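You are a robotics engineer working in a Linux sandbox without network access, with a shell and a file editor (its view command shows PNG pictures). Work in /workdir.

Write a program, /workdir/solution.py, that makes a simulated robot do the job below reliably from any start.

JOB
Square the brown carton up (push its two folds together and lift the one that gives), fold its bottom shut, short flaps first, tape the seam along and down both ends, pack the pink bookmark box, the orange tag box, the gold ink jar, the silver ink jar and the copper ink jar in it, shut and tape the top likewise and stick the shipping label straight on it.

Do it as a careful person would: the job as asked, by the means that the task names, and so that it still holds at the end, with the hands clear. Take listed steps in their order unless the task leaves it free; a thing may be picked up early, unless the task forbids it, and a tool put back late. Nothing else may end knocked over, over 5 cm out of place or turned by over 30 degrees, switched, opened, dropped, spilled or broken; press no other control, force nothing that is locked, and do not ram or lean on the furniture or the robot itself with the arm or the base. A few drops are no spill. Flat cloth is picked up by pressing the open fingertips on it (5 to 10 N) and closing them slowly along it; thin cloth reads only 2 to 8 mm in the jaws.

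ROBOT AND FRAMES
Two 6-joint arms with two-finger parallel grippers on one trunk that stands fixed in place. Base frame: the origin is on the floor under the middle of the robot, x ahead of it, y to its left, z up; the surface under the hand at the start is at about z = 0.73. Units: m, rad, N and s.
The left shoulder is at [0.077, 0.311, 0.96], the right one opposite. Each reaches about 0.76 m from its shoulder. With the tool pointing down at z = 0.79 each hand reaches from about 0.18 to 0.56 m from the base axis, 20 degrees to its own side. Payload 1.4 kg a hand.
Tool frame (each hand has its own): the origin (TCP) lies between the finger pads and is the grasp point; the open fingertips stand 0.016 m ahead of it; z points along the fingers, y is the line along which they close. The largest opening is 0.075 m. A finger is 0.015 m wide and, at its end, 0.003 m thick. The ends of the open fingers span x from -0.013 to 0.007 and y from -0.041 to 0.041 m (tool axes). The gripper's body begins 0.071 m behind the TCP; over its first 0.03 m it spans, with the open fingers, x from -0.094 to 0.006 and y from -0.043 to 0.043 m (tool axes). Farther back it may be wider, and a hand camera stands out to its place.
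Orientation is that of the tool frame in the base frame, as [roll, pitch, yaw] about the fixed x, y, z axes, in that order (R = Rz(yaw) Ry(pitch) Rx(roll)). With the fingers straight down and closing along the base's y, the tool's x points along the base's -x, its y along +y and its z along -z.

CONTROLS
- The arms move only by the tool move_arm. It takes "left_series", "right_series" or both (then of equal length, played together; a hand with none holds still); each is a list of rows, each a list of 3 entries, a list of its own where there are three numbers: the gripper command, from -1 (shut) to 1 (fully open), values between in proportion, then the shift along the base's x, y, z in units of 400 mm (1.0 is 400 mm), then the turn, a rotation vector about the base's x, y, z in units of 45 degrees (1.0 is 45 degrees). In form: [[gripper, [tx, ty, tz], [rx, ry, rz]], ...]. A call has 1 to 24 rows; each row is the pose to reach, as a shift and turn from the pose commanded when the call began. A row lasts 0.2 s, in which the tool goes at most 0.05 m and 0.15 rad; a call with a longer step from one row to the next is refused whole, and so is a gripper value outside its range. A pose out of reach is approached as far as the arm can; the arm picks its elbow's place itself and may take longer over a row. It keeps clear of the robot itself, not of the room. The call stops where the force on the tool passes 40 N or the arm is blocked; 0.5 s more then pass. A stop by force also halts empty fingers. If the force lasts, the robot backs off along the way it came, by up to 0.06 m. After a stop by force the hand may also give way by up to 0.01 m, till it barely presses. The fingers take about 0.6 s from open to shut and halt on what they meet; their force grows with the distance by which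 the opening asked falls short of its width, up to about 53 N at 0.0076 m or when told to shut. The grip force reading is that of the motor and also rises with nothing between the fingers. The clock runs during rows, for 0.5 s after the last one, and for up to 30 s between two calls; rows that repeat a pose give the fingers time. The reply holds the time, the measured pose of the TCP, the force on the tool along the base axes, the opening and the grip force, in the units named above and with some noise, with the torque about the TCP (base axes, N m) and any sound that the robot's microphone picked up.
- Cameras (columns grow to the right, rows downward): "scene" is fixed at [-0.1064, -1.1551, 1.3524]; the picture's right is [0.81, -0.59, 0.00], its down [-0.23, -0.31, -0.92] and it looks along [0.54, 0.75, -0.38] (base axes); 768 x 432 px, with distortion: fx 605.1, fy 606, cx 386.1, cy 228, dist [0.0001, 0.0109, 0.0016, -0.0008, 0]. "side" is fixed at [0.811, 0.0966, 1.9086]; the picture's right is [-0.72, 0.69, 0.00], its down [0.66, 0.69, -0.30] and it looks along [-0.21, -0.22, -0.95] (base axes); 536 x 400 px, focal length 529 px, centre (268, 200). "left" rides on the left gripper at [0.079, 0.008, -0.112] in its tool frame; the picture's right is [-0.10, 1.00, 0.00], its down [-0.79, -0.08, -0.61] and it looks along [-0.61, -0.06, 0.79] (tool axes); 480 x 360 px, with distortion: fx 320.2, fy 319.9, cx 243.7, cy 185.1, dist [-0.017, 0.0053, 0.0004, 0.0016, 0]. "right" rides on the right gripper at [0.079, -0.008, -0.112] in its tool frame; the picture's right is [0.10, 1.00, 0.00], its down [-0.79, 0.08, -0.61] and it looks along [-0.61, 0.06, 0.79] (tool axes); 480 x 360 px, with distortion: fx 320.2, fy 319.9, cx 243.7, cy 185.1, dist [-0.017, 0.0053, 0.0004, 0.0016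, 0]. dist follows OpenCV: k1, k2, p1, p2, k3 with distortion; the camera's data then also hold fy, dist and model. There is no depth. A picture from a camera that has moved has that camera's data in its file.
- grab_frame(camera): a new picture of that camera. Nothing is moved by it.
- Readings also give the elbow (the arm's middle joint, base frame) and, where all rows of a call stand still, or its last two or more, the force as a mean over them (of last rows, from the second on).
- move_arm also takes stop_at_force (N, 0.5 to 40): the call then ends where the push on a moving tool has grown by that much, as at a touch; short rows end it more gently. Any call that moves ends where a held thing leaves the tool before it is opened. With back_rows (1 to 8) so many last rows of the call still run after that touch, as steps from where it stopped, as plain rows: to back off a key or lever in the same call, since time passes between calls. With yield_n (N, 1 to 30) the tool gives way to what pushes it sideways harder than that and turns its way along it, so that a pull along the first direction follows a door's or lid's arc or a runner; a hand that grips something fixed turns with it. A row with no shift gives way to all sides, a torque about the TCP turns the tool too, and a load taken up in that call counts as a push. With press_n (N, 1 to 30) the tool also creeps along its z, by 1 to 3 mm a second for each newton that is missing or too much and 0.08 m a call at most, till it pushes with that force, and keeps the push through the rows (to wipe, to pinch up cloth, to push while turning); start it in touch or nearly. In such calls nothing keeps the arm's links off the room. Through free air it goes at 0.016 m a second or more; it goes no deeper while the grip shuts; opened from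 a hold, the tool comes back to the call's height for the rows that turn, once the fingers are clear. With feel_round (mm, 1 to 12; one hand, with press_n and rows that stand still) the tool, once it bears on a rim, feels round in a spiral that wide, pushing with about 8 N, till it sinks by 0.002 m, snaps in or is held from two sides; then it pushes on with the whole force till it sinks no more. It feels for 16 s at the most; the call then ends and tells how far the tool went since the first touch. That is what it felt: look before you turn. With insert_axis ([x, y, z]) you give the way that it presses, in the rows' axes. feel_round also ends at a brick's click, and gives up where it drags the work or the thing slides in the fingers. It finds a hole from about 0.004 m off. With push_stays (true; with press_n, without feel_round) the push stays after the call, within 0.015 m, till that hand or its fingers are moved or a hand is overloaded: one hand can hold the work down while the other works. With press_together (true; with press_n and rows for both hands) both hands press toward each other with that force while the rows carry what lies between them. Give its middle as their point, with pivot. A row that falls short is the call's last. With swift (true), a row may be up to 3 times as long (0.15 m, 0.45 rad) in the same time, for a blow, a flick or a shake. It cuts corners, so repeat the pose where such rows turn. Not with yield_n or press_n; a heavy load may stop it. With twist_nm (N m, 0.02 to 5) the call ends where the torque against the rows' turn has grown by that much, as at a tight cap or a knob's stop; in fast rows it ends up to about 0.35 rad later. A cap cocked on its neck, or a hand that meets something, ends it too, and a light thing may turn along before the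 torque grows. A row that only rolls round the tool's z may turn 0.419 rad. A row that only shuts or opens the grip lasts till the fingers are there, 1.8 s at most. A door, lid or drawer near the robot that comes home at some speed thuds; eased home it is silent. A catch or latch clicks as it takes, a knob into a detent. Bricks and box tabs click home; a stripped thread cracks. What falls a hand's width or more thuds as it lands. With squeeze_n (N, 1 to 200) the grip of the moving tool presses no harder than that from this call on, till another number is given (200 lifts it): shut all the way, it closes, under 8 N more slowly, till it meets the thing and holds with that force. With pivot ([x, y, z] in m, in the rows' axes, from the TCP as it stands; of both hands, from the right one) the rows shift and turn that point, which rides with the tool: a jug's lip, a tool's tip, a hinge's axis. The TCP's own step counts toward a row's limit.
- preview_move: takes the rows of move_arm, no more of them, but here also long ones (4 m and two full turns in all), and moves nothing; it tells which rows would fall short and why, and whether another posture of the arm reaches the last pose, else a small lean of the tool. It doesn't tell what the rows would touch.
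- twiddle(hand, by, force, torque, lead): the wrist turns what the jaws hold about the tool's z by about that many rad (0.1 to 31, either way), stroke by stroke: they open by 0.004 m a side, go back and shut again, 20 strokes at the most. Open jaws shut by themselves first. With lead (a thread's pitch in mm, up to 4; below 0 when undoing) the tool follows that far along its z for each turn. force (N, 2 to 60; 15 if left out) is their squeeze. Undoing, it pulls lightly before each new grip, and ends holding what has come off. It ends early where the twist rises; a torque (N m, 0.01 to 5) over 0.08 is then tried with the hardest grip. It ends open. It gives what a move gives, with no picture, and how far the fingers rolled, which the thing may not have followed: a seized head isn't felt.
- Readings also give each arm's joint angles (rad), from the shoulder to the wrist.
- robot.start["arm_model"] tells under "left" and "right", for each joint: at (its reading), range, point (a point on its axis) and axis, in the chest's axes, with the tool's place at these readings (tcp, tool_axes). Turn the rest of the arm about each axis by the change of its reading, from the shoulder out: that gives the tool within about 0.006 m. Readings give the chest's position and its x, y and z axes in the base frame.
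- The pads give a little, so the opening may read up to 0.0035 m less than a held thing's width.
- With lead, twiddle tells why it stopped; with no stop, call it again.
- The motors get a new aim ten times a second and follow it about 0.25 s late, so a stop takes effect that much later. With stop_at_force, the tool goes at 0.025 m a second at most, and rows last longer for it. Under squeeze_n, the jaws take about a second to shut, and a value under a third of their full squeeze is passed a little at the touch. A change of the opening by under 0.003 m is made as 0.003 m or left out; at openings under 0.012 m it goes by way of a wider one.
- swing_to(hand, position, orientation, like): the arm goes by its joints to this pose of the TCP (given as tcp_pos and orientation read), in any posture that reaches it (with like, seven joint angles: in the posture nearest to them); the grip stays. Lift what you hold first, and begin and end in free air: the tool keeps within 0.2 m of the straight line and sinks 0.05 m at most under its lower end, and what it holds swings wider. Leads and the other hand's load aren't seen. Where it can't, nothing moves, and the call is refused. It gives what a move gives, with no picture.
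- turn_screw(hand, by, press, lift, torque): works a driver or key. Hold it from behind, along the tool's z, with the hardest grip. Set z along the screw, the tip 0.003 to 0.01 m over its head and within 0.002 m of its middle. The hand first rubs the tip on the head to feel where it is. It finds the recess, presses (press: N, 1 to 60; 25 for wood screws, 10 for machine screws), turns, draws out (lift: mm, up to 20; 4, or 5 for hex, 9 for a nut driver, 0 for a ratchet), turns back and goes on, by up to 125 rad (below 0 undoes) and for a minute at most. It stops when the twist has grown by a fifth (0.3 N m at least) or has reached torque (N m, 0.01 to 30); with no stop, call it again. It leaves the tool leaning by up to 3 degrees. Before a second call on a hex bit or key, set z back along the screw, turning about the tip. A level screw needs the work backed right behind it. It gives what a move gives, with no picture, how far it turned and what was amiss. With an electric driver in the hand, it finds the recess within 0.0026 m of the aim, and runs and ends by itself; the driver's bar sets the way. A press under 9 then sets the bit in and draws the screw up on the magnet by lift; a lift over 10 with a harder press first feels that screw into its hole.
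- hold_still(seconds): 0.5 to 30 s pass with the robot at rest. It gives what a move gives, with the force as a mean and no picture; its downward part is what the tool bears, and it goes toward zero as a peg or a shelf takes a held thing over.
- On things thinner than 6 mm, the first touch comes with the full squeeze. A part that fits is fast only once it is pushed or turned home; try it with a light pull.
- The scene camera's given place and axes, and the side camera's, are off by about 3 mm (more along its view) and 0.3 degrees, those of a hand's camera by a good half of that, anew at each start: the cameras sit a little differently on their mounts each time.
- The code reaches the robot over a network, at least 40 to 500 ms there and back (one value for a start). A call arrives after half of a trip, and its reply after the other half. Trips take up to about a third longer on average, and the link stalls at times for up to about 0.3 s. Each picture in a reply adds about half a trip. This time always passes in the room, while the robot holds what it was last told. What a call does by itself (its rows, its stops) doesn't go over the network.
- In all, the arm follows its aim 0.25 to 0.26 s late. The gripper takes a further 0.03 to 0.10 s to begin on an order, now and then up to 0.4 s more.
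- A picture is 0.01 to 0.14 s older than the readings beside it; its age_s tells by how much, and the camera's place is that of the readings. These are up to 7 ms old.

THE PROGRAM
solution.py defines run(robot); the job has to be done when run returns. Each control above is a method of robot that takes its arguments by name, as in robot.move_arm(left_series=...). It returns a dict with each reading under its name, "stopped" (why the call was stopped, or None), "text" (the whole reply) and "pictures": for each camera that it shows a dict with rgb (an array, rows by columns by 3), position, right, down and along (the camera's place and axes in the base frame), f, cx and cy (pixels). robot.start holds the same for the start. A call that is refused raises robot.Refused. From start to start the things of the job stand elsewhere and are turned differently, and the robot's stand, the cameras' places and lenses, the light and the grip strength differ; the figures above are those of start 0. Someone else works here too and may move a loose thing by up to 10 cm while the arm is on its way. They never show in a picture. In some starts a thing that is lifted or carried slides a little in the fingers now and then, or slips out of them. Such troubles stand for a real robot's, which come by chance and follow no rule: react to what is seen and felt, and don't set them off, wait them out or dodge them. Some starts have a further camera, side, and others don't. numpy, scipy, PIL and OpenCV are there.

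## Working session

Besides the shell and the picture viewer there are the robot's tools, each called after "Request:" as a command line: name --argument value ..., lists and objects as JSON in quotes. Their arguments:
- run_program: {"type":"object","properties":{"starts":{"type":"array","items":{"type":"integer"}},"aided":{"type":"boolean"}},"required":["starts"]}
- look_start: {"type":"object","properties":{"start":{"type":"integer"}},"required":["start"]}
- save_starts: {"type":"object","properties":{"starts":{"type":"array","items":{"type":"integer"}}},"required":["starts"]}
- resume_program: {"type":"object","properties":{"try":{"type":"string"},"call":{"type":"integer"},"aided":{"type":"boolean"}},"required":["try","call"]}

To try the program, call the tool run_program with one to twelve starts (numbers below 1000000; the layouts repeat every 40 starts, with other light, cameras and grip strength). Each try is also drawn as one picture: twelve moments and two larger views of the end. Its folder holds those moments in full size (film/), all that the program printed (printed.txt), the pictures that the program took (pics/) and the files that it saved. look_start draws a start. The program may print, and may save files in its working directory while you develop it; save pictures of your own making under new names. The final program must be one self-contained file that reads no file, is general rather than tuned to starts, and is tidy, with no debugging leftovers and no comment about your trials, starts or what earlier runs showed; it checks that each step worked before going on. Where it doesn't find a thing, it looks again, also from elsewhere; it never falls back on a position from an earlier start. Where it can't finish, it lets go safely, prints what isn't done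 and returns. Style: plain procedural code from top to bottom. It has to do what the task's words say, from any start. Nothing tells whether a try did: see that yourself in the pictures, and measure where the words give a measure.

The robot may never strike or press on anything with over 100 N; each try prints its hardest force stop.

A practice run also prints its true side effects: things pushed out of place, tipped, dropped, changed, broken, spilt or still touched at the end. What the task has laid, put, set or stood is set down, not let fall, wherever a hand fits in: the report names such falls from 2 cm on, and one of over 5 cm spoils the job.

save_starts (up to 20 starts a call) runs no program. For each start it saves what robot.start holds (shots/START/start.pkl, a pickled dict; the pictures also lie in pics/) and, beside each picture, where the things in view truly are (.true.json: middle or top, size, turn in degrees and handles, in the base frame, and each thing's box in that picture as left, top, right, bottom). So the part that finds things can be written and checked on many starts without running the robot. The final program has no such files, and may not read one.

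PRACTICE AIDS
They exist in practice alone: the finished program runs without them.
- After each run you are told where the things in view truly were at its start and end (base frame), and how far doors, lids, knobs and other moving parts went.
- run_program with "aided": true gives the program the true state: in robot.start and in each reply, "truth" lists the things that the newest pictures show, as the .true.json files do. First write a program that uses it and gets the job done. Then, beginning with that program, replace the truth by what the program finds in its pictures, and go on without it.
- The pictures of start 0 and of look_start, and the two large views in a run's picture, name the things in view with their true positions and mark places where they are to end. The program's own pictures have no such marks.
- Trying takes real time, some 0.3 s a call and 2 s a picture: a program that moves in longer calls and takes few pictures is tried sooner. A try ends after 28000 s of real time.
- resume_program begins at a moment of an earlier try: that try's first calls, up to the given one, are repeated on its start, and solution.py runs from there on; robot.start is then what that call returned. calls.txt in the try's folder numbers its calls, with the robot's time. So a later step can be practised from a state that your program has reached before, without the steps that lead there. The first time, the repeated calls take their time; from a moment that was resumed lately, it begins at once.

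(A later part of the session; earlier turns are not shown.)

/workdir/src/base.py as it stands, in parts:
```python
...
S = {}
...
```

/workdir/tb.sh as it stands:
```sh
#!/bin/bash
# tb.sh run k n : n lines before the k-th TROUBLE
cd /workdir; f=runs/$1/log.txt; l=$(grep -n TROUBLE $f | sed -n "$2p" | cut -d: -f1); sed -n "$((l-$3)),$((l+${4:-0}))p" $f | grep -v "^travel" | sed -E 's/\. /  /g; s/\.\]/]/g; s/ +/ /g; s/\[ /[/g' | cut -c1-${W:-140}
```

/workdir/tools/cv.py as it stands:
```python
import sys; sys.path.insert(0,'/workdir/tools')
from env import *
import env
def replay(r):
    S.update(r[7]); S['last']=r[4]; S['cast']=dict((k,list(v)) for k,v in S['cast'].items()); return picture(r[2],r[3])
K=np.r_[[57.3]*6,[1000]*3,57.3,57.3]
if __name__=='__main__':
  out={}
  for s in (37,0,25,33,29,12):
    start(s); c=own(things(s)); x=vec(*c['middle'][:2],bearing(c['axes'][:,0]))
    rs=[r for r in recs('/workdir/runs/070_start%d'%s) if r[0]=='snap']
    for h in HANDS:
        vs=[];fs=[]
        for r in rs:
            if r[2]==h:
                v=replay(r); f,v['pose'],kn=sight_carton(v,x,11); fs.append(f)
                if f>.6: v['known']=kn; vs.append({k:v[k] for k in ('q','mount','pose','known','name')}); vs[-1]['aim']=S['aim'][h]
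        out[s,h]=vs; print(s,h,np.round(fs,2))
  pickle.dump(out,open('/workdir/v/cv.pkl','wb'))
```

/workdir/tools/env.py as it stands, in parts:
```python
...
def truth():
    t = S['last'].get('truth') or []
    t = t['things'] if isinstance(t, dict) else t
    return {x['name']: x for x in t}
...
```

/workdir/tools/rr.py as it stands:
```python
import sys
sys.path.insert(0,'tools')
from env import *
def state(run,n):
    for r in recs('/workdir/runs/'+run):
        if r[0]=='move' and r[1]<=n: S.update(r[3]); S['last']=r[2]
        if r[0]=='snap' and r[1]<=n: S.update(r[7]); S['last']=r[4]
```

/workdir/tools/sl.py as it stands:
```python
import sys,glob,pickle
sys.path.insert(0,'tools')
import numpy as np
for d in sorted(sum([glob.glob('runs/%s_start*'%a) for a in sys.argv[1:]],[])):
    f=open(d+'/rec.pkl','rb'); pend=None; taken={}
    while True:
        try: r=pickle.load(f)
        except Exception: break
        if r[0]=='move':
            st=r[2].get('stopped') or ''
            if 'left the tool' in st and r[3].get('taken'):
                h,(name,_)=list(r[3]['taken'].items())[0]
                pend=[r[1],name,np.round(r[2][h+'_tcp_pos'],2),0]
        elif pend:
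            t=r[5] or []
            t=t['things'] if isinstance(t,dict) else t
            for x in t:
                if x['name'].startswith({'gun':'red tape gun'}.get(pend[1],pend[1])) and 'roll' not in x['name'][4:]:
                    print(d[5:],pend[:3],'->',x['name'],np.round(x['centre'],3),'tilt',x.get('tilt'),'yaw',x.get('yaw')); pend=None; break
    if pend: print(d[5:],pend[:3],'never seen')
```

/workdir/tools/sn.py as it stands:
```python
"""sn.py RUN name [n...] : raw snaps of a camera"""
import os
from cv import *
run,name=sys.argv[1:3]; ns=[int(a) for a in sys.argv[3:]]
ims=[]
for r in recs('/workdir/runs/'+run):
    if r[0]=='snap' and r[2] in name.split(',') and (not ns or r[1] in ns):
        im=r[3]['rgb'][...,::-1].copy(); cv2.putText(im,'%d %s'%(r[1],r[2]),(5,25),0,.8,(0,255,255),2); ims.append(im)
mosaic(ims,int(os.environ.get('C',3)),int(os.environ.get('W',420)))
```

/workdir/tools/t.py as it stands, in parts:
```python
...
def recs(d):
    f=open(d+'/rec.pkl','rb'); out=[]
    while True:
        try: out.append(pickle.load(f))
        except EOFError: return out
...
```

```bash
cd /workdir && cat src/pack.py; W=130 ./tb.sh 127_start421 2 40 30
```

```text
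# ---------------------------------------------------------------- packing

SIZES = {'pink': vec(0.16, 0.056, 0.024), 'orange': vec(0.11, 0.055, 0.032),
         'gold': vec(0.039, 0.039, 0.04), 'silver': vec(0.039, 0.039, 0.04), 'copper': vec(0.039, 0.039, 0.04)}
JARS = ('gold', 'silver', 'copper')
# Where each thing goes: along the seam, across it and above the floor. The near end stays free for its flap to be creased.
BERTHS = {'pink': vec(0.02, 0.039, 0), 'orange': vec(0.042, -0.026, 0),
          'gold': vec(0.076, 0.033, 0.024), 'silver': vec(0.025, 0.033, 0.024), 'copper': vec(0.062, -0.026, 0.032)}
FLOOR = TABLE + 2 * CARD


def item_holds(name, leans, rolls=(0,), offsets=(0,)):
    """Tool poses on a thing, in its own frame; the hand leans toward its camera, which is on the thing's -x side."""
    depth = SIZES[name][2] / 2 - (0.019 if name in JARS else 0.016)
    holds = [tip_at(vec(offset, 0, depth + 0.02 * abs(np.sin(np.radians(roll)))), rot(EX, roll) @ rot(EY, -lean) @ frame(-EZ, -EX))
             for lean in leans for roll in rolls for offset in offsets]
    return np.array([h[0] for h in holds]), np.array([h[1] for h in holds])


def spins(name):
    """The turns about the upright that leave a thing as it is."""
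    return np.array([rot(EZ, a) for a in range(0, 360, 15 if name in JARS else 180)])


def lift_costs(hand, name, place, axes, holds):
    """For each hold and each spin, the tool's pose on a thing that stands at a place, and what speaks against it."""
    A = axes @ spins(name)
    p, R = place + np.einsum('sij,hj->hsi', A, holds[0]), A[None] @ holds[1][:, None]
    flat, opening = (p.reshape(-1, 3), R.reshape(-1, 3, 3)), min(SIZES[name][1] + 0.022, 0.075)
    off = 0.06 * EZ + 0.008 * unit((place - shoulder(hand)) * vec(1, 1, 0))
    cost = sum(pose_costs(hand, flat[0] + by, flat[1], obstacles(name)[1:], None, opening) for by in (0.003 * EZ, off))
    cost = cost + 300 * np.maximum(TABLE + 0.035 - (flat[0] + flat[1] @ vec(0.079, 0, -0.115))[:, 2], 0)
    return p, R, cost.reshape(p.shape[:2])


def shaft(c):
    """The open carton's walls and flaps as thick blocks, with the axes along and across its seam."""
    along = seam(c, 1)[1]
    A, high = np.stack([along, cross(EZ, along), EZ], 1), (TALL + FLAP) / 2
    middle = c['middle'] * vec(1, 1, 0) + (TABLE + high) * EZ
    return A, [box(middle + side * (half + 0.1) * A[:, i], A, np.r_[np.roll([0.1, 0.3], i), high]) for i, half in enumerate((LONG / 2, WIDE / 2)) for side in (-1, 1)]


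def berth_ways(name, holds):
    """For each hold, the easiest way out of the carton from the thing's berth: its cost and the tool's poses."""
    c = S['carton']
    A, walls = shaft(c)
    size, best = SIZES[name], [(np.inf, None)] * len(holds[0])
    foot = c['middle'] * vec(1, 1, 0) + FLOOR * EZ + A @ BERTHS[name]
    shape, packed = hand_shape('right', size[1] + 0.004)[16:], [S['things'][n][0] for n in SIZES if n != name and n in S['things']]
    rises = np.linspace(0, FLOOR + TALL + FLAP + 0.008 - foot[2], 12)
    for roll, yaw in [(roll * np.sign(BERTHS[name][1]), yaw) for roll in (5, 8, 11, 15, 20, 25) for yaw in ((-8, 0, 8) if name in JARS else (0,))]:
        B = A @ rot(EX, roll) @ rot(EZ, yaw)
        middle = foot + (np.abs(B[2]) @ size / 2) * EZ - np.sin(np.radians(roll)) * size[2] / 2 * A[:, 1]
        for slant, lean in ((0, 0), (0.3, 0), (0, 12)):
            turn = np.array([rot(cross(foot - shoulder('right'), EZ), np.interp(rise, [0.075, 0.18], [0, lean])) @ B for rise in rises])
            R = turn[:, None] @ holds[1]
            p = middle + holds[0] @ turn.swapaxes(1, 2) + rises[:, None, None] * (EZ * (1 - slant) + slant * R[0, :, :, 2] / R[0, :, 2:, 2])
            q = joints('right', p, R)
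            middles, radii, _ = arm_balls('right', q, shape)
            # The wrist would merely come down on a flap's edge, while the fingers would push the carton aside.
            radii[len(shape):] -= 0.007
            clear = (np.minimum(gaps(middles, walls + obstacles('carton', *SIZES)), gaps(middles, packed + walls[:1]) + 0.012) - radii).min((0, 2))
            cost = (np.maximum(0.016 - clear, 0) / 0.004) ** 2 + (np.maximum(0.2 - slack(q).min(0), 0) / 0.1) ** 2 + (roll / 25) ** 2 + lean / 50
            cost[slack(q).min(0) < 0.04] = np.inf
            best = [min(old, (cost[i], list(zip(p[:, i], R[:, i]))), key=lambda b: b[0]) for i, old in enumerate(best)]
    return best


def packing_holds(name):
    return item_holds(name, range(-6, 49, 3)) if name in JARS else item_holds(name, range(0, 41, 4), offsets=(-0.015, 0, 0.015))


def surface(place, axes, size):
    """The height of what a thing would stand on there, or None if it is not all on the table or all in the tray."""
    feet = place + np.array([[x, y, 0] for x in (-0.5, 0, 0.5) for y in (-0.5, 0.5)]) * size @ axes.T
    middle, tray, half = S['things']['tray'][0]
    inside = (half[:2] - np.abs((feet - middle) @ tray)[:, :2]).min(1)
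    if inside.min() > 0.016:
        return TABLE + 0.004
    if inside.max() < -0.01 and feet[:, 0].min() > S['edge'] + 0.008:
        return TABLE


def relay_plan(hand, name, goodness):
    """Where a hand had best put a thing for the right one to pack it: cost, the tool's poses at both places, and the thing's new place and turn."""
    place, axes, half = S['things'][name][0]
    if name in JARS:
        holds = item_holds(name, range(0, 55, 9))
    else:
        holds = item_holds(name, range(-30, 51, 10), (-14, -7, 0, 7, 14) if name == 'orange' else (-6, 0, 6), (0,) if name == 'orange' else (-0.025, 0, 0.025))
    p, R, take = lift_costs(hand, name, place, axes, holds)
    take += (4 * (holds[1][:, 2, 1] / 0.24) ** 2 + 30 * np.abs((holds[0] + holds[1] @ TIP)[:, 0]))[:, None]
    if take.min() > 40:
        return np.inf, hand, None, None, None
    others, spots = [b for n, boxes in S['things'].items() if n not in (name, 'tray') for b in boxes], []
    for x in np.arange(0.27, 0.56, 0.02):
        for y in np.arange(-0.12, 0.16, 0.02):
            for yaw in (0,) if name in JARS else range(-30, 91, 15):
                A = rot(EZ, yaw)
                z = surface(vec(x, y, 0), A, 2 * half)
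                if z and gaps(vec(x, y, z + half[2]) + np.linspace(-1, 1, 5)[:, None] * (half[0] - half[1]) * A[:, 0], others).min() > half[1] + 0.018:
                    reach = [np.linalg.norm((vec(x, y, 0) - shoulder(h))[:2]) for h in HANDS]
                    spots.append((max((reach[0] - 0.03) * (hand == 'left'), reach[1], 0.4) + 0.0003 * abs(yaw - 20), vec(x, y, z + half[2]), A))
    best, spots = (np.inf, hand, None, None, None), sorted(spots, key=lambda s: s[0])
    for _, spot, A in spots[:60:5 if name in JARS else 2]:
        p2, R2, put = lift_costs(hand, name, spot, A, holds)
        i = (take.min(1) + put.min(1)).argmin()
        cost = take[i].min() + put[i].min() + (lift_costs('right', name, spot, A, packing_holds(name))[2].min(1) + goodness).min()
        if cost < best[0]:
            best = cost, hand, (p[i, take[i].argmin()], R[i, take[i].argmin()]), (p2[i, put[i].argmin()], R2[i, put[i].argmin()]), vec(*spot[:2], bearing(A[:, 0]))
    return best


def pick(hand, name, at):
    """Takes a thing up with the tool at this pose."""
    open_to(hand, min(SIZES[name][1] + 0.022, 0.075))
    travel(hand, shifted(at, 0.05 * EZ))
    settle(hand, tries=2)
    off = recheck(name, hand)
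    must(off, 'the %s was moved' % TITLES[name])
    at, (place, axes, half) = within(off, at), S['things'][name][0]
    go(hand, shifted(at, 0.028 * EZ), step=0.015)
    settle(hand, tol=0.004, tries=1)
    go(hand, at, step=0.006)
    settle(hand, tol=0.003, tries=2)
    must(pose(hand)[0][2] < at[0][2] + 0.011, 'the fingers do not get round the %s' % TITLES[name])
    must(abs(grip(hand, 0, rows=5, squeeze_n=25) - SIZES[name][1] + 0.001) < 0.005, 'the fingers missed the %s' % TITLES[name])
    del S['things'][name]
    line = place + np.linspace(-1, 1, 5)[:, None] * (half[0] - half[1]) * axes[:, 0]
    S['held'][hand] = np.c_[(line - at[0]) @ at[1], np.full(5, half[2])]
    S['load'][hand], S['taken'][hand] = vec(0, 0, 0.016, 0.8), (name, at)
    must(withdraw(hand, 0.06 * EZ, 0.015), 'the %s slipped from the fingers' % TITLES[name])


def release(hand, name, at, opening):
    S['load'][hand] = np.zeros(4)
    go(hand, shifted(at, -0.002 * EZ), step=0.004)
    must(np.linalg.norm(pose(hand)[0] - at[0]) < 0.02, 'the %s does not go down' % TITLES[name])
    must(width(hand) > SIZES[name][1] - 0.01, 'the %s slipped from the fingers' % TITLES[name])
    grip(hand, SIZES[name][1] + opening)
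    let_off(hand)


def pack(name):
    """Puts a thing into the carton with the right hand; where that cannot take it well, it is brought nearer first."""
    if name not in S['things']:
        seek(name, [picture(camera) for camera in S['fixed']])
    view_carton()
    holds = packing_holds(name)
    ways = berth_ways(name, holds)
    goodness = np.array([w[0] for w in ways])
    p, R, cost = lift_costs('right', name, *S['things'][name][0][:2], holds)
    if (cost.min(1) + goodness).min() > goodness.min() + 1.5:
        total, hand, take, put, spot = min((relay_plan(hand, name, goodness) for hand in HANDS), key=lambda relay: relay[0])
        log('relay', hand[0] + name, 'cost %.1f' % (total - goodness.min()), spot)
        if total < (cost.min(1) + goodness).min() + 2:
            park('right')
            pick(hand, name, take)
            travel(hand, shifted(put, 0.05 * EZ))
            go(hand, shifted(put, 0.012 * EZ), step=0.015)
            settle(hand, tries=1)
            release(hand, name, put, 0.02)
            withdraw(hand, 0.052 * EZ, 0.02)
            note(name, spot)
            park('left')
            p, R, cost = lift_costs('right', name, *S['things'][name][0][:2], holds)
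    i, j = np.unravel_index((cost + goodness[:, None]).argmin(), cost.shape)
    way = ways[i][1]
    log('pack', name, 'cost %.1f %.1f' % (cost[i, j], goodness[i]))
    if cost[i, j] + goodness[i] > 60:
        del S['things'][name]
        raise Trouble('the %s is out of reach' % TITLES[name])
    pick('right', name, (p[i, j], R[i, j]))
    travel('right', way[-1])
    if see_carton(free='left') > 0.012:
        view_carton()
        way = berth_ways(name, (holds[0][i:i + 1], holds[1][i:i + 1]))[0][1]
        must(way, 'the carton was moved')
        travel('right', way[-1])
    settle('right', tries=2)
    for stretch in way[-2:8:-1], way[8:5:-1], way[5:2:-1], way[2:0:-1]:
        must(go('right', *stretch, step=0.013) and lag('right') < 0.02, 'the %s does not go into the carton' % TITLES[name])
        settle('right', tries=int(stretch[0] is way[8]))
    release('right', name, way[0], 0.009)
    go('right', *way[1:], step=0.012)
    S['packed'].append(name)
    A = shaft(S['carton'])[0]
    note(name, vec(*(S['carton']['middle'] + A @ BERTHS[name])[:2], bearing(A[:, 0])), FLOOR - TABLE + BERTHS[name][2])
    t = truth().get(NAMES[name])
    log('packed', name, t and ((1000 * (t['centre'] - S['carton']['middle']) @ A).round(0), t['centre'][2], t['tilt'], wrap(t['yaw'] - bearing(A[:, 0]), 180)))
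 #557 r [357 -439 990] e [-2 0 -0] F [3 -1 3] w63.8/0 
 #558 l [550 173 803] e [0 1 -2] F [-6 2 -0] w60.8/0 
 #559 l [549 169 806] e [-1 -3 1] F [-6 2 -1] w60.8/0 
 #560 l [550 171 806] e [0 -1 1] F [-5 2 -0] w60.8/0 
 jar gold [0.5463 0.1668 0 ] sure 1.46 ERR -4 -0 0
 #562 l [546 168 788] e [-1 1 5] F [0 1 2] w60.8/0 
 #563 l [546 164 785] e [-0 -3 2] F [-1 1 2] w60.8/0 
 #564 l [549 163 757] e [3 -4 2] F [-0 -0 2] w60.8/0 
 #565 l [546 166 753] e [-1 -1 -2] F [3 -1 0] w60.8/0 
 #566 l [545 167 751] e [-2 0 -4] F [0 -1 0] w38.1/21 
 #567 l [542 168 805] e [-5 1 -10] F [-0 1 -3] w38.1/22 
 #568 l [330 -40 803] e [-0 -0 2] F [-0 -1 0] w38.1/22 
 #569 l [330 -40 764] e [-0 0 1] F [1 -0 1] w38.1/21 
 #570 l [329 -39 748] e [-1 1 -1] F [1 0 1] w38.1/22 
 #571 l [330 -40 747] e [0 0 -2] F [1 -1 1] w59.2/0 
 #572 l [330 -40 799] e [0 0 -2] F [-1 2 -1] w59.2/0 
 #573 l [383 359 992] e [-2 2 2] F [2 1 2] w59.2/0 
pack gold cost 0.0 0.2
 #574 r [350 -10 865] e [20 30 64] F [-1 -0 1] w60.8/0 
 #575 r [325 -43 797] e [-5 -3 -4] F [-1 2 1] w60.8/0 
 #576 r [331 -38 802] e [1 2 1] F [-2 -2 1] w60.8/0 
 #577 r [330 -39 802] e [0 1 1] F [-0 1 1] w60.8/0 
 jar gold [0.33 -0.04 0 ] sure 0.00 ERR -5 35 0
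 jar gold [0.3262 -0.0821 0 ] sure 0.96 ERR -9 -7 0
 jar gold [0.3262 -0.0821 0 ] sure 0.96 ERR -9 -7 0
 #581 r [359 -441 986] e [0 -2 -4] F [-2 2 -3] w60.8/0 
aim left 0.1 [0.09 -0.11 -0.99] 0.34
 #582 l [372 100 943] e [75 123 5] F [-1 2 -1] w0.0/45 
 #583 l [295 -22 935] e [-1 1 -3] F [-1 2 -1] w0.0/44 
 jar gold [0.331 -0.074 0 ] sure 1.45 ERR -4 1 0
 #585 l [399 261 967] e [14 -97 -23] F [2 -1 2] w0.0/44 
 #586 l [383 354 989] e [-2 -3 -1] F [2 -1 1] w0.0/44 
TROUBLE 586 the gold ink jar was moved
 #587 r [362 -443 988] e [3 -4 -2] F [0 -0 -0] w74.7/0 
 #588 r [358 -442 1018] e [-1 -2 -2] F [-2 2 -2] w74.7/0 
 #589 l [382 354 989] e [-3 -3 -1] F [3 -1 1] w0.0/45 
 #590 l [385 355 1018] e [0 -3 -2] F [-3 -1 -3] w0.0/44 
 #591 l [384 355 991] e [-1 -2 1] F [3 1 1] w0.0/45 
 #592 r [357 -442 987] e [-2 -2 -3] F [2 -1 2] w74.7/0 
STEP packing the gold ink jar 592 1106.0
aim left 0.0 [0.23 -0.77 -0.59] 0.44
 #593 l [370 8 968] e [-1 -4 1] F [-3 3 -1] w0.0/45 
 see #595 0 ['sc', 'le'] found 0.80 [441 -203 783] yaw 133 open 88 [90 90 90 90 1 0 -2 1] ERR [-5 -1 1] rot [-0 -0 0] open 0 flaps
 #596 l [383 358 989] e [-2 0 -1] F [3 0 1] w0.0/45 
pack gold cost 1.3 0.2
 #597 r [408 -1 938] e [77 73 137] F [1 -0 -0] w60.8/0 
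 #598 r [327 -76 800] e [-4 -2 -1] F [1 -2 1] w60.8/0 
 #599 r [332 -74 799] e [1 0 -2] F [2 3 -0] w60.8/0 
 #600 r [331 -73 800] e [0 1 -1] F [1 -0 -3] w60.8/0 
 jar gold [0.3261 -0.0737 0 ] sure 1.13 ERR -9 1 0
 jar gold [0.3261 -0.0737 0 ] sure 1.13 ERR -9 1 0
 #602 r [327 -73 781] e [1 0 2] F [0 -0 1] w60.8/0 
 #603 r [328 -72 752] e [1 2 1] F [0 0 2] w60.8/0 
 #604 r [327 -73 751] e [1 1 0] F [-0 -1 4] w37.4/23 
 #605 r [327 -72 809] e [1 2 -2] F [-0 0 -2] w37.4/22 
 #606 r [571 -113 980] e [57 125 33] F [3 2 -1] w37.4/23 
 #607 r [514 -243 944] e [0 -4 -3] F [4 2 -1] w37.4/24 
```

```bash
cd /workdir; grep -n "TROUBLE" runs/127_start421/log.txt; W=150 ./tb.sh 127_start421 3 14 34; cat src/main.py
```

```text
193:TROUBLE 102 the fold does not give
899:TROUBLE 586 the gold ink jar was moved
965:TROUBLE 634 the left arm was stopped on its way
1114:TROUBLE 721 the silver ink jar is not to be found
1191:TROUBLE 767 the silver ink jar is not to be found
1271:TROUBLE 815 the silver ink jar is not to be found
1347:TROUBLE 859 the silver ink jar is not to be found
1426:TROUBLE 905 the silver ink jar is not to be found
 #624 r [357 -437 989] e [-2 2 -1] F [2 -0 0] w48.4/0 
 #625 l [555 105 804] e [-3 -2 -1] F [-4 2 0] w60.7/0 
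 #626 l [560 109 807] e [3 2 2] F [-5 2 -0] w60.7/0 
 #627 l [556 106 807] e [-1 -2 2] F [-6 0 -1] w60.7/0 
 jar silver [0.5543 0.1054 0 ] sure 1.43 ERR -3 2 0
 #629 l [554 104 784] e [0 -1 1] F [1 -0 2] w60.7/0 
 #630 l [555 104 758] e [1 -2 3] F [1 -0 2] w60.7/0 
 #631 l [556 105 756] e [1 -0 1] F [2 -1 1] w60.7/0 
 #632 l [556 105 755] e [2 -1 0] F [-0 0 4] w38.0/22 
 #633 l [551 107 803] e [-4 1 -12] F [0 0 -2] w38.0/22 
 #634 l [359 -34 829] e [29 6 28] F [0 -0 2] w22.1/0 stopped in row 15 (left hand): the held thing left the tool; the comma
TROUBLE 634 the left arm was stopped on its way
 #635 r [355 -437 988] e [-4 3 -2] F [1 1 1] w63.4/0 
 #636 r [360 -439 1018] e [1 0 -2] F [-2 2 -3] w63.4/0 
 #637 l [360 -34 830] e [1 -0 0] F [-0 1 -1] w0.0/32 
 #638 l [354 -12 889] e [0 -1 1] F [-0 0 -2] w0.0/32 
 #639 l [354 -12 938] e [-0 -1 -1] F [-2 -0 -2] w0.0/33 
 #640 l [383 359 990] e [-2 1 -0] F [3 1 2] w0.0/32 
 #641 r [359 -438 988] e [-0 1 -2] F [2 -2 2] w63.4/0 
STEP packing the silver ink jar 641 1204.0
 jar silver [0.427 0.04 0 ] sure 0.64 ERR -6 -5 0
aim left 0.3 [0.19 -0.1 -0.98] 0.34
 #644 l [507 113 936] e [-1 1 0] F [-5 4 -1] w0.0/32 
 jar silver [0.427 0.04 0 ] sure 0.64 ERR -6 -5 0
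aim left 0.5 [0.09 0.01 -1 ] 0.34
 #646 l [397 29 934] e [-0 0 -5] F [3 -5 -0] w0.0/33 
 jar silver [0.517 0.043 0 ] sure 0.84 ERR 84 -2 0
aim left 0.1 [0.07 -0.35 -0.93] 0.34
 #648 l [495 103 925] e [3 5 -7] F [1 -1 -2] w0.0/33 
anchor left
 #649 l [496 100 927] e [4 2 -5] F [1 -1 -2] w0.0/32 
 jar silver [0.427 0.0505 0 ] sure 0.89 ERR -6 5 0
aim left 0.1 [0.09 0.01 -1 ] 0.34
 #651 l [391 40 933] e [-6 -0 -6] F [2 -3 1] w0.0/32 
anchor left
 #652 l [391 42 934] e [-6 2 -5] F [2 -3 -0] w0.0/32 
 jar silver [0.427 0.0505 0 ] sure 0.89 ERR -6 5 0
aim left 0.3 [0.19 -0.1 -0.98] 0.34
 #654 l [533 156 935] e [-1 -0 -1] F [-3 4 -1] w0.0/32 


# ---------------------------------------------------------------- the job

def let_go():
    """Puts back what the hands hold, frees them from the carton and parks them."""
    for hand in HANDS[::-1]:
        S['point'][hand] = TIP
        name, at = S['taken'].get(hand, (None, None))
        if name is None or width(hand) < 0.01:
            let_off(hand)
            name = None
            grip(hand, min(width(hand) + 0.015, 0.075) if width(hand) > 0.001 else 0, squeeze_n=200)
        try:
            if 'carton' in S and np.linalg.norm((tip(hand) - S['carton']['middle'])[:2]) < 0.2:
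                if not name:
                    withdraw(hand, 0.015 * EZ - 0.05 * goal(hand)[1][:, 2])
                withdraw(hand, max(corners(plates(S['carton']))[:, 2].max() + 0.03 - tip(hand)[2], 0.01) * EZ)
            else:
                withdraw(hand, 0.03 * EZ)
        except Trouble:
            push(**{hand: 0 * EZ})
        if name:
            travel(hand, shifted(at, 0.04 * EZ))
            go(hand, at, step=0.008)
            grip(hand, min(width(hand) + 0.02, 0.075))
            let_off(hand)
            note(name, S['at'][name])
            withdraw(hand, 0.05 * EZ)
    for hand in HANDS:
        park(hand)


def put_gun_back():
    shift_gun(S['home'])
    for hand in HANDS:
        park(hand)


STEPS = ([('finding the things', survey, ()), ('squaring the carton up', square_up, ()), ('standing it on its top', stand, (0,)),
          ('shutting and taping the bottom', seal, (0,)), ('turning the carton over', stand, (1,))]
         + [('packing the ' + TITLES[name], pack, (name,)) for name in SIZES]
         + [('shutting and taping the top', seal, (1,)), ('taking the label', take_label, ()), ('laying the label on', lay_label, ()),
            ('pressing the label on', press_label, ()), ('putting the tape gun back', put_gun_back, ())])


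def attempt(what, step, arguments):
    """Tries a step several times, letting go after each failure. Tells whether it was done."""
    for S['attempt'] in range(TRIES):
        try:
            log('STEP', what, S.get('n'), S['last'].get('t'))
            step(*arguments)
            mark(what)
            return True
        except (Trouble, S['robot'].Refused) as trouble:
            print('While %s: %s.' % (what, trouble))
            log('TROUBLE', S.get('n'), trouble)
        for _ in range(3):
            try:
                let_go()
                break
            except (Trouble, S['robot'].Refused) as trouble:
                print('While letting go: %s.' % trouble)
        if S['taken']:
            break
    return False


def work(steps):
    for i, step in enumerate(steps):
        if not attempt(*step):
            print('Not done: %s.' % '; '.join(what for what, _, _ in steps[i:]))
            return
    print('The carton is packed, taped and labelled.')
```

```bash
cd /workdir/tools && C=3 W=440 python3 sn.py 127_start421 left 645 647 650 653 655 657; python3 - <<'E'
exec(open('rr.py').read())
for r in recs('/workdir/runs/127_start421'):
    if r[0]=='snap' and r[1]==647:
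        S['last']=r[4]; print(truth().get('silver ink jar'))
E
python3 sl.py 127; python3 sl.py 124; python3 sl.py 123
```

```text
{'name': 'silver ink jar', 'centre': [0.433, 0.045, 0.754], 'size': [0.039, 0.039, 0.04], 'yaw': 133.0, 'tilt': 90, 'foot_top_z': [0.727, 0.78]}
```

View /workdir/v/a.png

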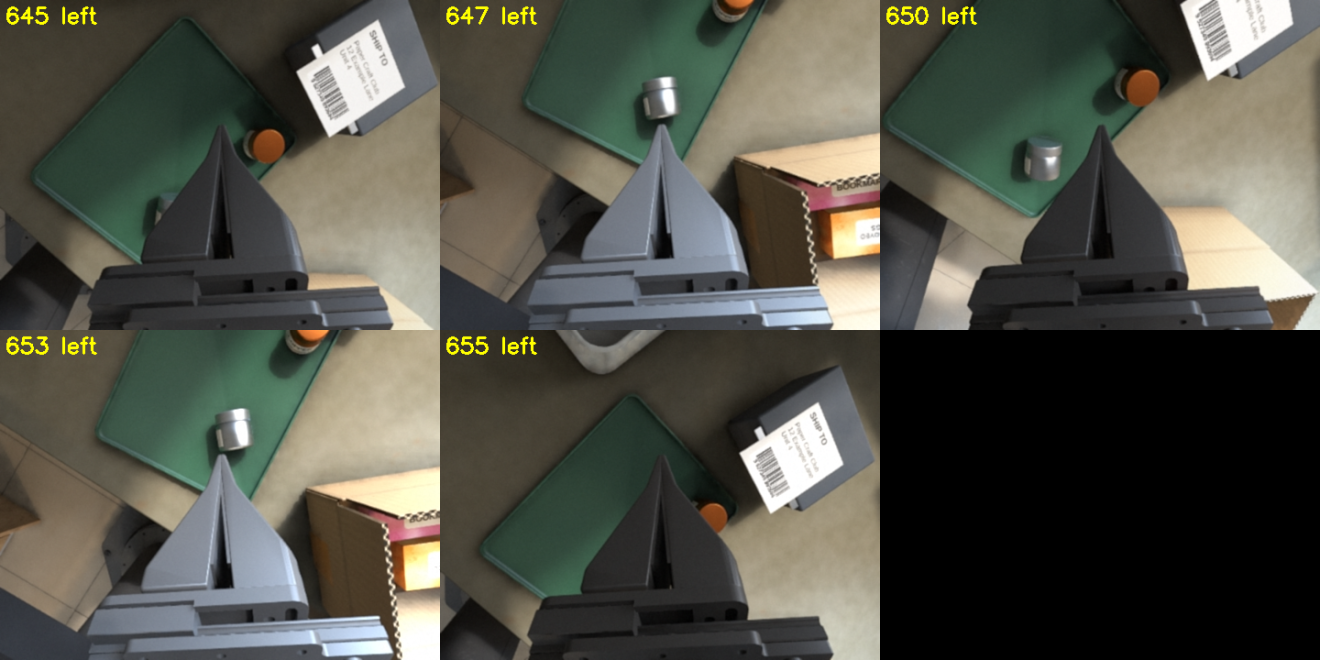

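```bash
cd /workdir && for d in runs/{098,103,109,110,113,119,123,124,127}_start*; do awk -v d=${d#runs/} '/^STEP/{s=$0} /left the tool/{print d, s, "|", $1,$2,$3,$4,$5}' $d/log.txt; done | cut -c1-130; cat tools/sl.py | head -30; W=140 ./tb.sh 127_start414 1 50 14
```

```text
098_start200 STEP shutting and taping the bottom 144 376.7 | #189 r [ 382. -183.
098_start200 STEP shutting and taping the top 626 1497.1 | #657 r [ 381. -191.
098_start201 STEP shutting and taping the bottom 174 406.0 | #216 r [ 372. -173.
098_start201 STEP shutting and taping the bottom 365 764.3 | #413 r [ 567. -366.
098_start204 STEP shutting and taping the bottom 159 319.4 | #198 r [ 363. -179.
098_start206 STEP shutting and taping the bottom 187 411.1 | #196 r [ 480. -645.
098_start209 STEP shutting and taping the bottom 148 345.8 | #186 r [ 372. -185.
098_start211 STEP shutting and taping the bottom 143 333.9 | #182 r [ 361. -204.
098_start214 STEP shutting and taping the bottom 145 345.8 | #186 r [ 388. -170.
098_start214 STEP packing the orange tag box 439 944.7 | #468 r [359. 18. 800.]
098_start214 STEP shutting and taping the top 615 1340.4 | #644 r [ 376. -182.
103_start255 STEP shutting and taping the bottom 226 505.5 | #267 r [ 354. -169.
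103_start256 STEP shutting and taping the bottom 202 437.8 | #241 r [ 392. -156.
103_start257 STEP shutting and taping the bottom 180 369.8 | #219 r [ 363. -218.
103_start257 STEP shutting and taping the top 586 1118.3 | #609 r [ 367. -222.
103_start258 STEP shutting and taping the bottom 132 290.3 | #171 r [ 375. -185.
103_start258 STEP shutting and taping the bottom 132 290.3 | #236 r [ 493. -285.
103_start258 STEP shutting and taping the top 699 1309.2 | #726 r [ 363. -215.
103_start261 STEP shutting and taping the bottom 152 375.9 | #195 r [ 361. -169.
103_start261 STEP shutting and taping the top 564 1272.7 | #589 r [ 377. -176.
103_start262 STEP shutting and taping the bottom 146 321.9 | #184 r [ 365. -175.
103_start262 STEP shutting and taping the bottom 146 321.9 | #185 r [ 360. -170.
103_start267 STEP shutting and taping the bottom 148 367.9 | #190 r [ 372. -166.
109_start269 STEP shutting and taping the bottom 135 291.8 | #172 r [ 369. -232.
109_start270 STEP shutting and taping the bottom 152 341.6 | #189 r [ 371. -181.
109_start271 STEP shutting and taping the bottom 154 336.0 | #192 r [ 386. -183.
109_start271 STEP shutting and taping the top 723 1435.8 | #748 r [ 384. -186.
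109_start272 STEP shutting and taping the bottom 236 568.6 | #273 r [ 376. -183.
109_start272 STEP shutting and taping the top 642 1501.2 | #665 r [ 356. -198.
109_start273 STEP shutting and taping the bottom 153 315.9 | #193 r [ 354. -178.
109_start273 STEP shutting and taping the bottom 613 1114.9 | #645 r [ 507. -364.
109_start275 STEP shutting and taping the bottom 191 424.8 | #242 r [ 393. -175.
109_start276 STEP shutting and taping the bottom 153 338.0 | #190 r [ 376. -182.
109_start276 STEP shutting and taping the top 785 1586.9 | #810 r [ 382. -180.
109_start277 STEP shutting and taping the bottom 151 344.6 | #191 r [ 372. -182.
109_start277 STEP shutting and taping the top 597 1283.5 | #621 r [ 373. -181.
109_start278 STEP shutting and taping the bottom 189 379.0 | #229 r [ 378. -177.
109_start279 STEP shutting and taping the bottom 166 396.6 | #204 r [ 372. -171.
109_start279 STEP packing the copper ink jar 557 1222.4 | #572 l [433. 12. 862.]
109_start279 STEP shutting and taping the top 606 1324.1 | #628 r [ 373. -184.
109_start283 STEP shutting and taping the bottom 131 276.0 | #167 r [ 359. -173.
109_start283 STEP shutting and taping the top 552 1085.4 | #579 r [ 371. -187.
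110_start288 STEP shutting and taping the bottom 152 369.1 | #160 r [ 505. -576.
110_start288 STEP shutting and taping the bottom 166 394.8 | #209 r [ 369. -181.
110_start288 STEP shutting and taping the top 721 1577.5 | #744 r [ 364. -191.
110_start290 STEP shutting and taping the bottom 151 325.1 | #191 r [ 358. -188.
110_start290 STEP shutting and taping the top 581 1161.1 | #607 r [ 365. -180.
110_start297 STEP shutting and taping the bottom 134 306.1 | #175 r [ 358. -231.
110_start298 STEP shutting and taping the bottom 135 325.3 | #173 r [ 371. -181.
110_start303 STEP shutting and taping the bottom 189 382.2 | #227 r [ 356. -184.
110_start303 STEP shutting and taping the top 579 1127.1 | #605 r [ 373. -202.
110_start306 STEP shutting and taping the bottom 173 361.2 | #211 r [ 368. -184.
110_start306 STEP packing the pink bookmark box 418 810.2 | #449 r [415. -19. 951.]
110_start306 STEP packing the orange tag box 515 998.5 | #528 l [424. 203. 806.]
110_start306 STEP shutting and taping the top 690 1332.5 | #751 l [ 394. -125.
110_start309 STEP shutting and taping the bottom 137 283.9 | #182 r [ 378. -242.
110_start309 STEP shutting and taping the top 558 1013.7 | #600 r [ 363. -249.
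110_start310 STEP shutting and taping the bottom 150 321.5 | #189 r [ 379. -190.
110_start310 STEP shutting and taping the top 594 1172.9 | #619 r [ 367. -193.
110_start310 STEP shutting and taping the top 594 1172.9 | #716 r [ 416. -638.
110_start310 STEP shutting and taping the top 724 1386.5 | #757 r [ 554. -431.
110_start314 STEP shutting and taping the bottom 150 307.0 | #159 r [ 416. -631.
110_start314 STEP shutting and taping the bottom 165 333.3 | #206 r [ 377. -209.
110_start314 STEP shutting and taping the top 560 1056.2 | #585 r [ 373. -228.
110_start316 STEP shutting and taping the top 613 1292.6 | #658 r [ 373. -181.
110_start316 STEP shutting and taping the top 613 1292.6 | #751 r [ 560. -447.
110_start316 STEP putting the tape gun back 961 1972.2 | #971 r [ 556. -583.
110_start318 STEP shutting and taping the bottom 156 359.2 | #193 r [ 386. -179.
110_start318 STEP shutting and taping the bottom 156 359.2 | #194 r [ 382. -175.
110_start318 STEP shutting and taping the top 612 1265.8 | #658 r [ 364. -196.
113_start320 STEP shutting and taping the bottom 154 336.7 | #198 r [ 375. -184.
113_start321 STEP shutting and taping the bottom 228 476.8 | #269 r [ 381. -177.
113_start321 STEP shutting and taping the bottom 228 476.8 | #363 r [ 548. -357.
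113_start321 STEP packing the pink bookmark box 572 1148.6 | #602 r [550. -44. 791.]
113_start321 STEP packing the pink bookmark box 611 1223.3 | #625 r [547. -54. 791.]
113_start321 STEP packing the orange tag box 660 1321.2 | #676 r [482. 94. 857.]
113_start321 STEP shutting and taping the top 859 1731.6 | #980 r [ 570. -469.
113_start322 STEP shutting and taping the bottom 152 320.6 | #193 r [ 378. -182.
113_start322 STEP shutting and taping the bottom 152 320.6 | #294 r [ 504. -316.
113_start324 STEP shutting and taping the bottom 151 356.9 | #189 r [ 358. -182.
113_start325 STEP shutting and taping the bottom 153 328.6 | #189 r [ 366. -185.
113_start325 STEP shutting and taping the top 629 1222.9 | #659 r [ 370. -190.
113_start326 STEP shutting and taping the bottom 161 315.2 | #198 r [ 371. -178.
113_start326 STEP shutting and taping the bottom 161 315.2 | #293 r [ 547. -299.
113_start327 STEP shutting and taping the bottom 133 341.8 | #170 r [ 371. -171.
113_start327 STEP shutting and taping the top 567 1327.5 | #592 r [ 359. -184.
113_start329 STEP shutting and taping the bottom 162 335.5 | #203 r [ 366. -175.
113_start329 STEP shutting and taping the bottom 162 335.5 | #251 l [ 388. -127.
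113_start331 STEP shutting and taping the bottom 248 485.3 | #290 r [ 371. -159.
113_start332 STEP shutting and taping the bottom 151 346.9 | #191 r [ 379. -188.
113_start332 STEP packing the gold ink jar 486 1014.9 | #500 l [592. 263. 814.]
113_start332 STEP shutting and taping the top 862 1748.7 | #875 r [ 423. -635.
113_start334 STEP shutting and taping the bottom 173 362.4 | #211 r [ 383. -165.
113_start334 STEP shutting and taping the top 647 1286.9 | #672 r [ 375. -179.
119_start323 STEP shutting and taping the bottom 132 286.1 | #171 r [ 356. -176.
119_start335 STEP shutting and taping the bottom 136 319.2 | #179 r [ 358. -180.
119_start335 STEP shutting and taping the top 631 1330.1 | #653 r [ 358. -180.
119_start335 STEP shutting and taping the top 631 1330.1 | #689 l [ 407. -119.
119_start336 STEP shutting and taping the bottom 191 398.7 | #230 r [ 387. -175.
119_start339 STEP shutting and taping the bottom 150 322.6 | #203 r [ 368. -175.
119_start339 STEP packing the pink bookmark box 413 802.0 | #424 l [379. 153. 802.]
119_start339 STEP packing the orange tag box 493 965.7 | #535 r [495. -41. 952.]
119_start339 STEP shutting and taping the top 734 1451.9 | #758 r [ 379. -179.
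119_start340 STEP shutting and taping the bottom 135 302.4 | #175 r [ 367. -164.
119_start340 STEP shutting and taping the bottom 135 302.4 | #268 r [ 488. -353.
119_start342 STEP shutting and taping the bottom 150 334.3 | #190 r [ 358. -180.
119_start342 STEP shutting and taping the top 585 1201.9 | #612 r [ 364. -176.
119_start345 STEP shutting and taping the top 586 1142.4 | #612 r [ 372. -175.
119_start347 STEP shutting and taping the bottom 153 343.2 | #161 r [ 415. -638.
119_start347 STEP shutting and taping the bottom 167 370.6 | #210 r [ 368. -182.
119_start347 STEP packing the pink bookmark box 417 862.8 | #433 r [379. 111. 794.]
119_start347 STEP packing the orange tag box 489 1009.4 | #518 r [431. 89. 800.]
119_start347 STEP packing the silver ink jar 616 1283.2 | #645 r [332. -18. 810.]
119_start348 STEP shutting and taping the bottom 161 357.1 | #200 r [ 355. -230.
119_start348 STEP shutting and taping the bottom 369 716.8 | #448 r [ 491. -595.
123_start352 STEP shutting and taping the bottom 138 312.1 | #177 r [ 377. -178.
123_start352 STEP shutting and taping the top 586 1231.3 | #621 r [ 364. -188.
123_start353 STEP shutting and taping the bottom 193 395.3 | #234 r [ 368. -160.
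123_start354 STEP shutting and taping the bottom 153 313.5 | #162 r [ 396. -626.
123_start354 STEP shutting and taping the bottom 168 340.4 | #212 r [ 379. -212.
123_start354 STEP shutting and taping the top 555 1055.5 | #582 r [ 374. -237.
123_start355 STEP shutting and taping the bottom 154 351.5 | #192 r [ 390. -168.
123_start355 STEP shutting and taping the bottom 154 351.5 | #229 l [ 421. -118.
123_start356 STEP shutting and taping the bottom 206 454.2 | #244 r [ 387. -161.
123_start356 STEP shutting and taping the bottom 206 454.2 | #337 r [ 562. -476.
123_start356 STEP packing the silver ink jar 660 1411.2 | #687 r [618. 75. 912.]
123_start357 STEP shutting and taping the bottom 152 317.3 | #189 r [ 372. -184.
123_start358 STEP packing the orange tag box 485 920.2 | #513 r [520. 105. 802.]
123_start358 STEP shutting and taping the top 772 1476.4 | #799 r [ 372. -181.
123_start359 STEP shutting and taping the bottom 169 370.0 | #207 r [ 376. -169.
123_start359 STEP shutting and taping the top 677 1316.6 | #703 r [ 372. -188.
123_start361 STEP shutting and taping the bottom 196 385.6 | #235 r [ 370. -175.
123_start361 STEP shutting and taping the top 787 1505.3 | #824 r [ 373. -189.
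123_start362 STEP shutting and taping the bottom 155 341.1 | #193 r [ 371. -188.
123_start366 STEP shutting and taping the bottom 168 329.9 | #207 r [ 374. -162.
123_start366 STEP shutting and taping the top 698 1360.4 | #721 r [ 364. -178.
123_start373 STEP shutting and taping the bottom 134 275.0 | #175 r [ 369. -167.
123_start373 STEP shutting and taping the bottom 134 275.0 | #227 l [ 388. -117.
123_start373 STEP shutting and taping the bottom 134 275.0 | #239 l [ 333. -172.
123_start373 STEP shutting and taping the top 561 1026.3 | #587 r [ 358. -181.
124_start393 STEP shutting and taping the bottom 154 315.0 | #194 r [ 369. -166.
124_start393 STEP shutting and taping the top 738 1406.2 | #764 r [ 366. -187.
124_start394 STEP shutting and taping the bottom 152 298.9 | #190 r [ 383. -212.
124_start394 STEP shutting and taping the top 577 1057.8 | #613 r [ 374. -218.
124_start400 STEP shutting and taping the bottom 193 388.2 | #233 r [ 381. -175.
124_start400 STEP packing the gold ink jar 540 1028.0 | #569 r [337. -16. 815.]
124_start400 STEP shutting and taping the top 673 1293.3 | #698 r [ 384. -181.
124_start400 STEP shutting and taping the top 673 1293.3 | #799 r [ 410. -626.
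124_start400 STEP shutting and taping the top 807 1509.8 | #843 r [ 489. -419.
124_start404 STEP shutting and taping the bottom 152 302.7 | #193 r [ 353. -180.
124_start404 STEP packing the gold ink jar 490 939.7 | #519 r [357. -60. 810.]
124_start404 STEP shutting and taping the top 621 1203.4 | #660 r [ 365. -181.
124_start405 STEP shutting and taping the bottom 157 317.0 | #197 r [ 382. -171.
124_start405 STEP shutting and taping the top 764 1451.4 | #790 r [ 374. -182.
124_start406 STEP shutting and taping the bottom 152 293.6 | #194 r [ 363. -157.
124_start406 STEP shutting and taping the top 720 1322.4 | #761 r [ 352. -191.
124_start407 STEP shutting and taping the bottom 154 318.9 | #191 r [ 377. -160.
124_start407 STEP shutting and taping the top 710 1393.0 | #733 r [ 360. -172.
124_start408 STEP shutting and taping the bottom 152 376.8 | #193 r [ 370. -181.
124_start408 STEP shutting and taping the top 606 1387.8 | #633 r [ 374. -192.
124_start409 STEP shutting and taping the bottom 151 307.0 | #191 r [ 373. -170.
124_start409 STEP shutting and taping the top 650 1242.5 | #678 r [ 377. -179.
124_start410 STEP shutting and taping the bottom 191 390.0 | #231 r [ 359. -176.
124_start410 STEP shutting and taping the top 645 1264.8 | #672 r [ 353. -186.
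124_start411 STEP shutting and taping the bottom 191 381.7 | #199 r [ 402. -655.
124_start411 STEP shutting and taping the bottom 205 403.5 | #248 r [ 372. -182.
124_start411 STEP packing the gold ink jar 521 961.9 | #536 r [464. 103. 814.]
124_start411 STEP shutting and taping the top 658 1212.2 | #686 r [ 362. -199.
124_start411 STEP putting the tape gun back 1100 1974.8 | #1109 r [ 446. -679.
124_start412 STEP shutting and taping the bottom 153 351.4 | #192 r [ 379. -178.
124_start412 STEP shutting and taping the top 667 1401.3 | #704 r [ 377. -177.
127_start414 STEP shutting and taping the bottom 152 344.6 | #257 r [ 500. -249.
127_start416 STEP shutting and taping the bottom 189 374.3 | #225 r [ 393. -177.
127_start416 STEP shutting and taping the bottom 189 374.3 | #226 r [ 390. -171.
127_start416 STEP shutting and taping the top 648 1236.0 | #673 r [ 373. -178.
127_start418 STEP shutting and taping the bottom 146 300.4 | #184 r [ 377. -177.
127_start418 STEP shutting and taping the top 658 1246.4 | #682 r [ 363. -182.
127_start419 STEP shutting and taping the bottom 151 392.8 | #188 r [ 373. -180.
127_start419 STEP packing the orange tag box 450 1082.7 | #489 r [476. -3. 869.]
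127_start419 STEP shutting and taping the top 662 1603.9 | #687 r [ 374. -180.
127_start421 STEP shutting and taping the bottom 193 382.2 | #235 r [ 367. -174.
127_start421 STEP packing the silver ink jar 619 1160.5 | #634 l [359. -34. 829.]
127_start422 STEP shutting and taping the bottom 188 379.5 | #225 r [ 357. -182.
127_start422 STEP shutting and taping the top 634 1229.8 | #659 r [ 361. -178.
127_start429 STEP shutting and taping the bottom 142 328.6 | #181 r [ 385. -221.
127_start429 STEP putting the tape gun back 848 1729.8 | #857 r [ 347. -655.
127_start430 STEP shutting and taping the bottom 191 408.7 | #243 r [ 378. -176.
127_start430 STEP packing the pink bookmark box 467 921.3 | #484 l [391. 117. 804.]
127_start430 STEP shutting and taping the top 698 1401.0 | #721 r [ 378. -174.
import sys,glob,pickle
sys.path.insert(0,'tools')
import numpy as np
for d in sorted(sum([glob.glob('runs/%s_start*'%a) for a in sys.argv[1:]],[])):
    f=open(d+'/rec.pkl','rb'); pend=None; taken={}
    while True:
        try: r=pickle.load(f)
        except Exception: break
        if r[0]=='move':
            st=r[2].get('stopped') or ''
            if 'left the tool' in st and r[3].get('taken'):
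                h,(name,_)=list(r[3]['taken'].items())[0]
                pend=[r[1],name,np.round(r[2][h+'_tcp_pos'],2),0]
        elif pend:
            t=r[5] or []
            t=t['things'] if isinstance(t,dict) else t
            for x in t:
                if x['name'].startswith({'gun':'red tape gun'}.get(pend[1],pend[1])) and 'roll' not in x['name'][4:]:
                    print(d[5:],pend[:3],'->',x['name'],np.round(x['centre'],3),'tilt',x.get('tilt'),'yaw',x.get('yaw')); pend=None; break
    if pend: print(d[5:],pend[:3],'never seen')
 #252 r [356 -440 987] e [-3 -1 -3] F [-3 2 -2] w0.0/33 
bear right cost 2.2
 #253 r [507 -250 970] e [8 -0 23] F [-3 -1 5] w0.0/33 
anchor right
 #254 r [507 -250 969] e [8 -0 23] F [-2 -1 5] w0.0/34 
 #255 r [507 -249 966] e [8 0 19] F [2 -2 16] w0.0/33 
 #256 r [516 -240 961] e [17 10 46] F [0 -1 17] w0.0/33 
 #257 r [500 -249 904] e [1 -0 -8] F [0 0 2] w0.0/33 stopped in row 2 (left hand): the held thing left the tool; the comman
 #258 l [412 -114 911] e [2 7 -3] F [-1 0 0] w35.0/0 
 #259 r [498 -251 905] e [-0 -2 -6] F [-2 -0 2] w0.0/33 
 #260 l [414 -118 947] e [-1 -2 -6] F [0 -1 -2] w35.0/0 
 #261 l [408 -125 1015] e [-0 -2 1] F [-1 1 -1] w35.0/0 
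 see #262 0 ['sc'] found 0.78 [426 -226 857] yaw -40 open 90 [90 90 -4 90 0 0 0 -0] ERR [1 -2 1] rot [0 0 -0] open -2 flaps [23 92 -0 94 -1 
MARK first 263
tuck 2 cost 106.8 [107 4 4 0 0 0 0 0 0 0 0 0 0]
 #264 l [298 -232 1009] e [-4 -1 -4] F [-1 4 -1] w39.9/0 
 #265 l [303 -231 1014] e [1 0 1] F [-1 1 -2] w39.9/0 
 #266 l [315 -237 971] e [1 1 3] F [-0 -0 2] w39.9/0 
 #267 l [316 -237 971] e [1 1 3] F [-1 2 2] w2.8/37 
 #268 l [351 -197 961] e [-2 -5 30] F [-8 5 17] w5.6/36 
 #269 l [346 -195 928] e [-2 0 -0] F [0 2 5] w12.3/3 
 #270 l [344 -197 927] e [-4 -2 1] F [-1 1 5] w19.9/3 
 #271 l [348 -194 925] e [-0 0 -1] F [-1 -1 5] w19.9/3 
 #272 l [345 -196 924] e [-3 -2 -0] F [-0 1 4] w27.3/2 
 #273 l [345 -195 921] e [-4 -2 -1] F [0 0 5] w35.3/1 
 #274 l [349 -193 920] e [-0 0 -2] F [-1 -0 4] w35.3/2 
 #275 l [347 -193 914] e [-3 -1 0] F [-2 2 6] w35.3/1 
 #276 l [344 -199 947] e [-2 -2 -5] F [-1 -1 -2] w35.3/0 
 #277 l [351 -193 1011] e [-1 -0 -3] F [1 0 -2] w35.3/0 
 see #278 0 ['sc'] found 0.76 [429 -225 857] yaw -43 open 90 [90 90 44 90 0 0 -0 -0] ERR [-3 -3 2] rot [1 -1 -1] open 1 flaps [25 86 43 94 -
 #279 l [371 -181 989] e [-3 -1 -1] F [-3 5 -2] w74.9/0 
 #280 l [375 -180 994] e [2 1 5] F [-3 5 -2] w74.9/0 
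 #281 l [374 -179 990] e [-0 1 0] F [-0 0 2] w74.9/0 
 #282 l [370 -177 954] e [-1 1 -4] F [2 -4 1] w74.9/0 
 press 0.048 [-1 0 -4]
 #283 l [370 -176 934] e [-8 -6 -6] F [1 -5 3] w74.9/0 
 press 0.03 [-1 -10 -6]
 #284 l [374 -173 924] e [-12 -10 -4] F [-0 -4 5] w67.9/0 
 press 0.018 [-0 -10 -4]
 #285 l [372 -173 914] e [-18 -13 -4] F [-1 -4 8] w58.4/1 
 press 0.008 [-2 -10 -4]
 #286 l [372 -174 912] e [-20 -15 2] F [-3 0 15] w51.1/4 
 press 0 [-1 -6 2]
 #287 l [372 -174 913] e [-20 -17 3] F [-2 -2 13] w51.1/4 
 press 0 [-2 -6 3]
 #288 r [497 -253 933] e [-2 -4 -8] F [-1 0 -1] w0.0/33 
 see #290 0 ['sc', 'ri'] found 0.87 [446 -213 857] yaw -52 open 90 [29 84 63 90 0 0 -0 0] ERR [-1 -1 2] rot [0 -1 -0] open 0 flaps [24 88 62
TROUBLE 290 a flap is still up
 #291 r [497 -253 934] e [-2 -4 -8] F [-2 1 -2] w0.0/34 
 #292 r [482 -261 999] e [-3 -1 -4] F [-0 1 -1] w0.0/33 
 #293 r [483 -261 1013] e [-2 -0 -1] F [-4 0 -3] w0.0/32 
 #294 l [378 -153 886] e [-18 7 -28] F [-0 -2 6] w66.1/1 
 #295 l [369 -133 954] e [-1 2 -10] F [2 -2 0] w66.1/0 
 #296 l [371 -138 1011] e [1 -2 -5] F [-1 2 -1] w66.1/0 
 #297 l [385 358 989] e [-0 0 -1] F [3 0 2] w66.1/0 
 #298 r [356 -442 988] e [-3 -2 -2] F [3 -1 1] w0.0/33 
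STEP shutting and taping the bottom 298 596.0
aim right 0.4 [0.35 0.41 -0.84] 0.306
 #299 r [382 -265 1052] e [-2 -1 -1] F [2 1 2] w0.0/33 
```

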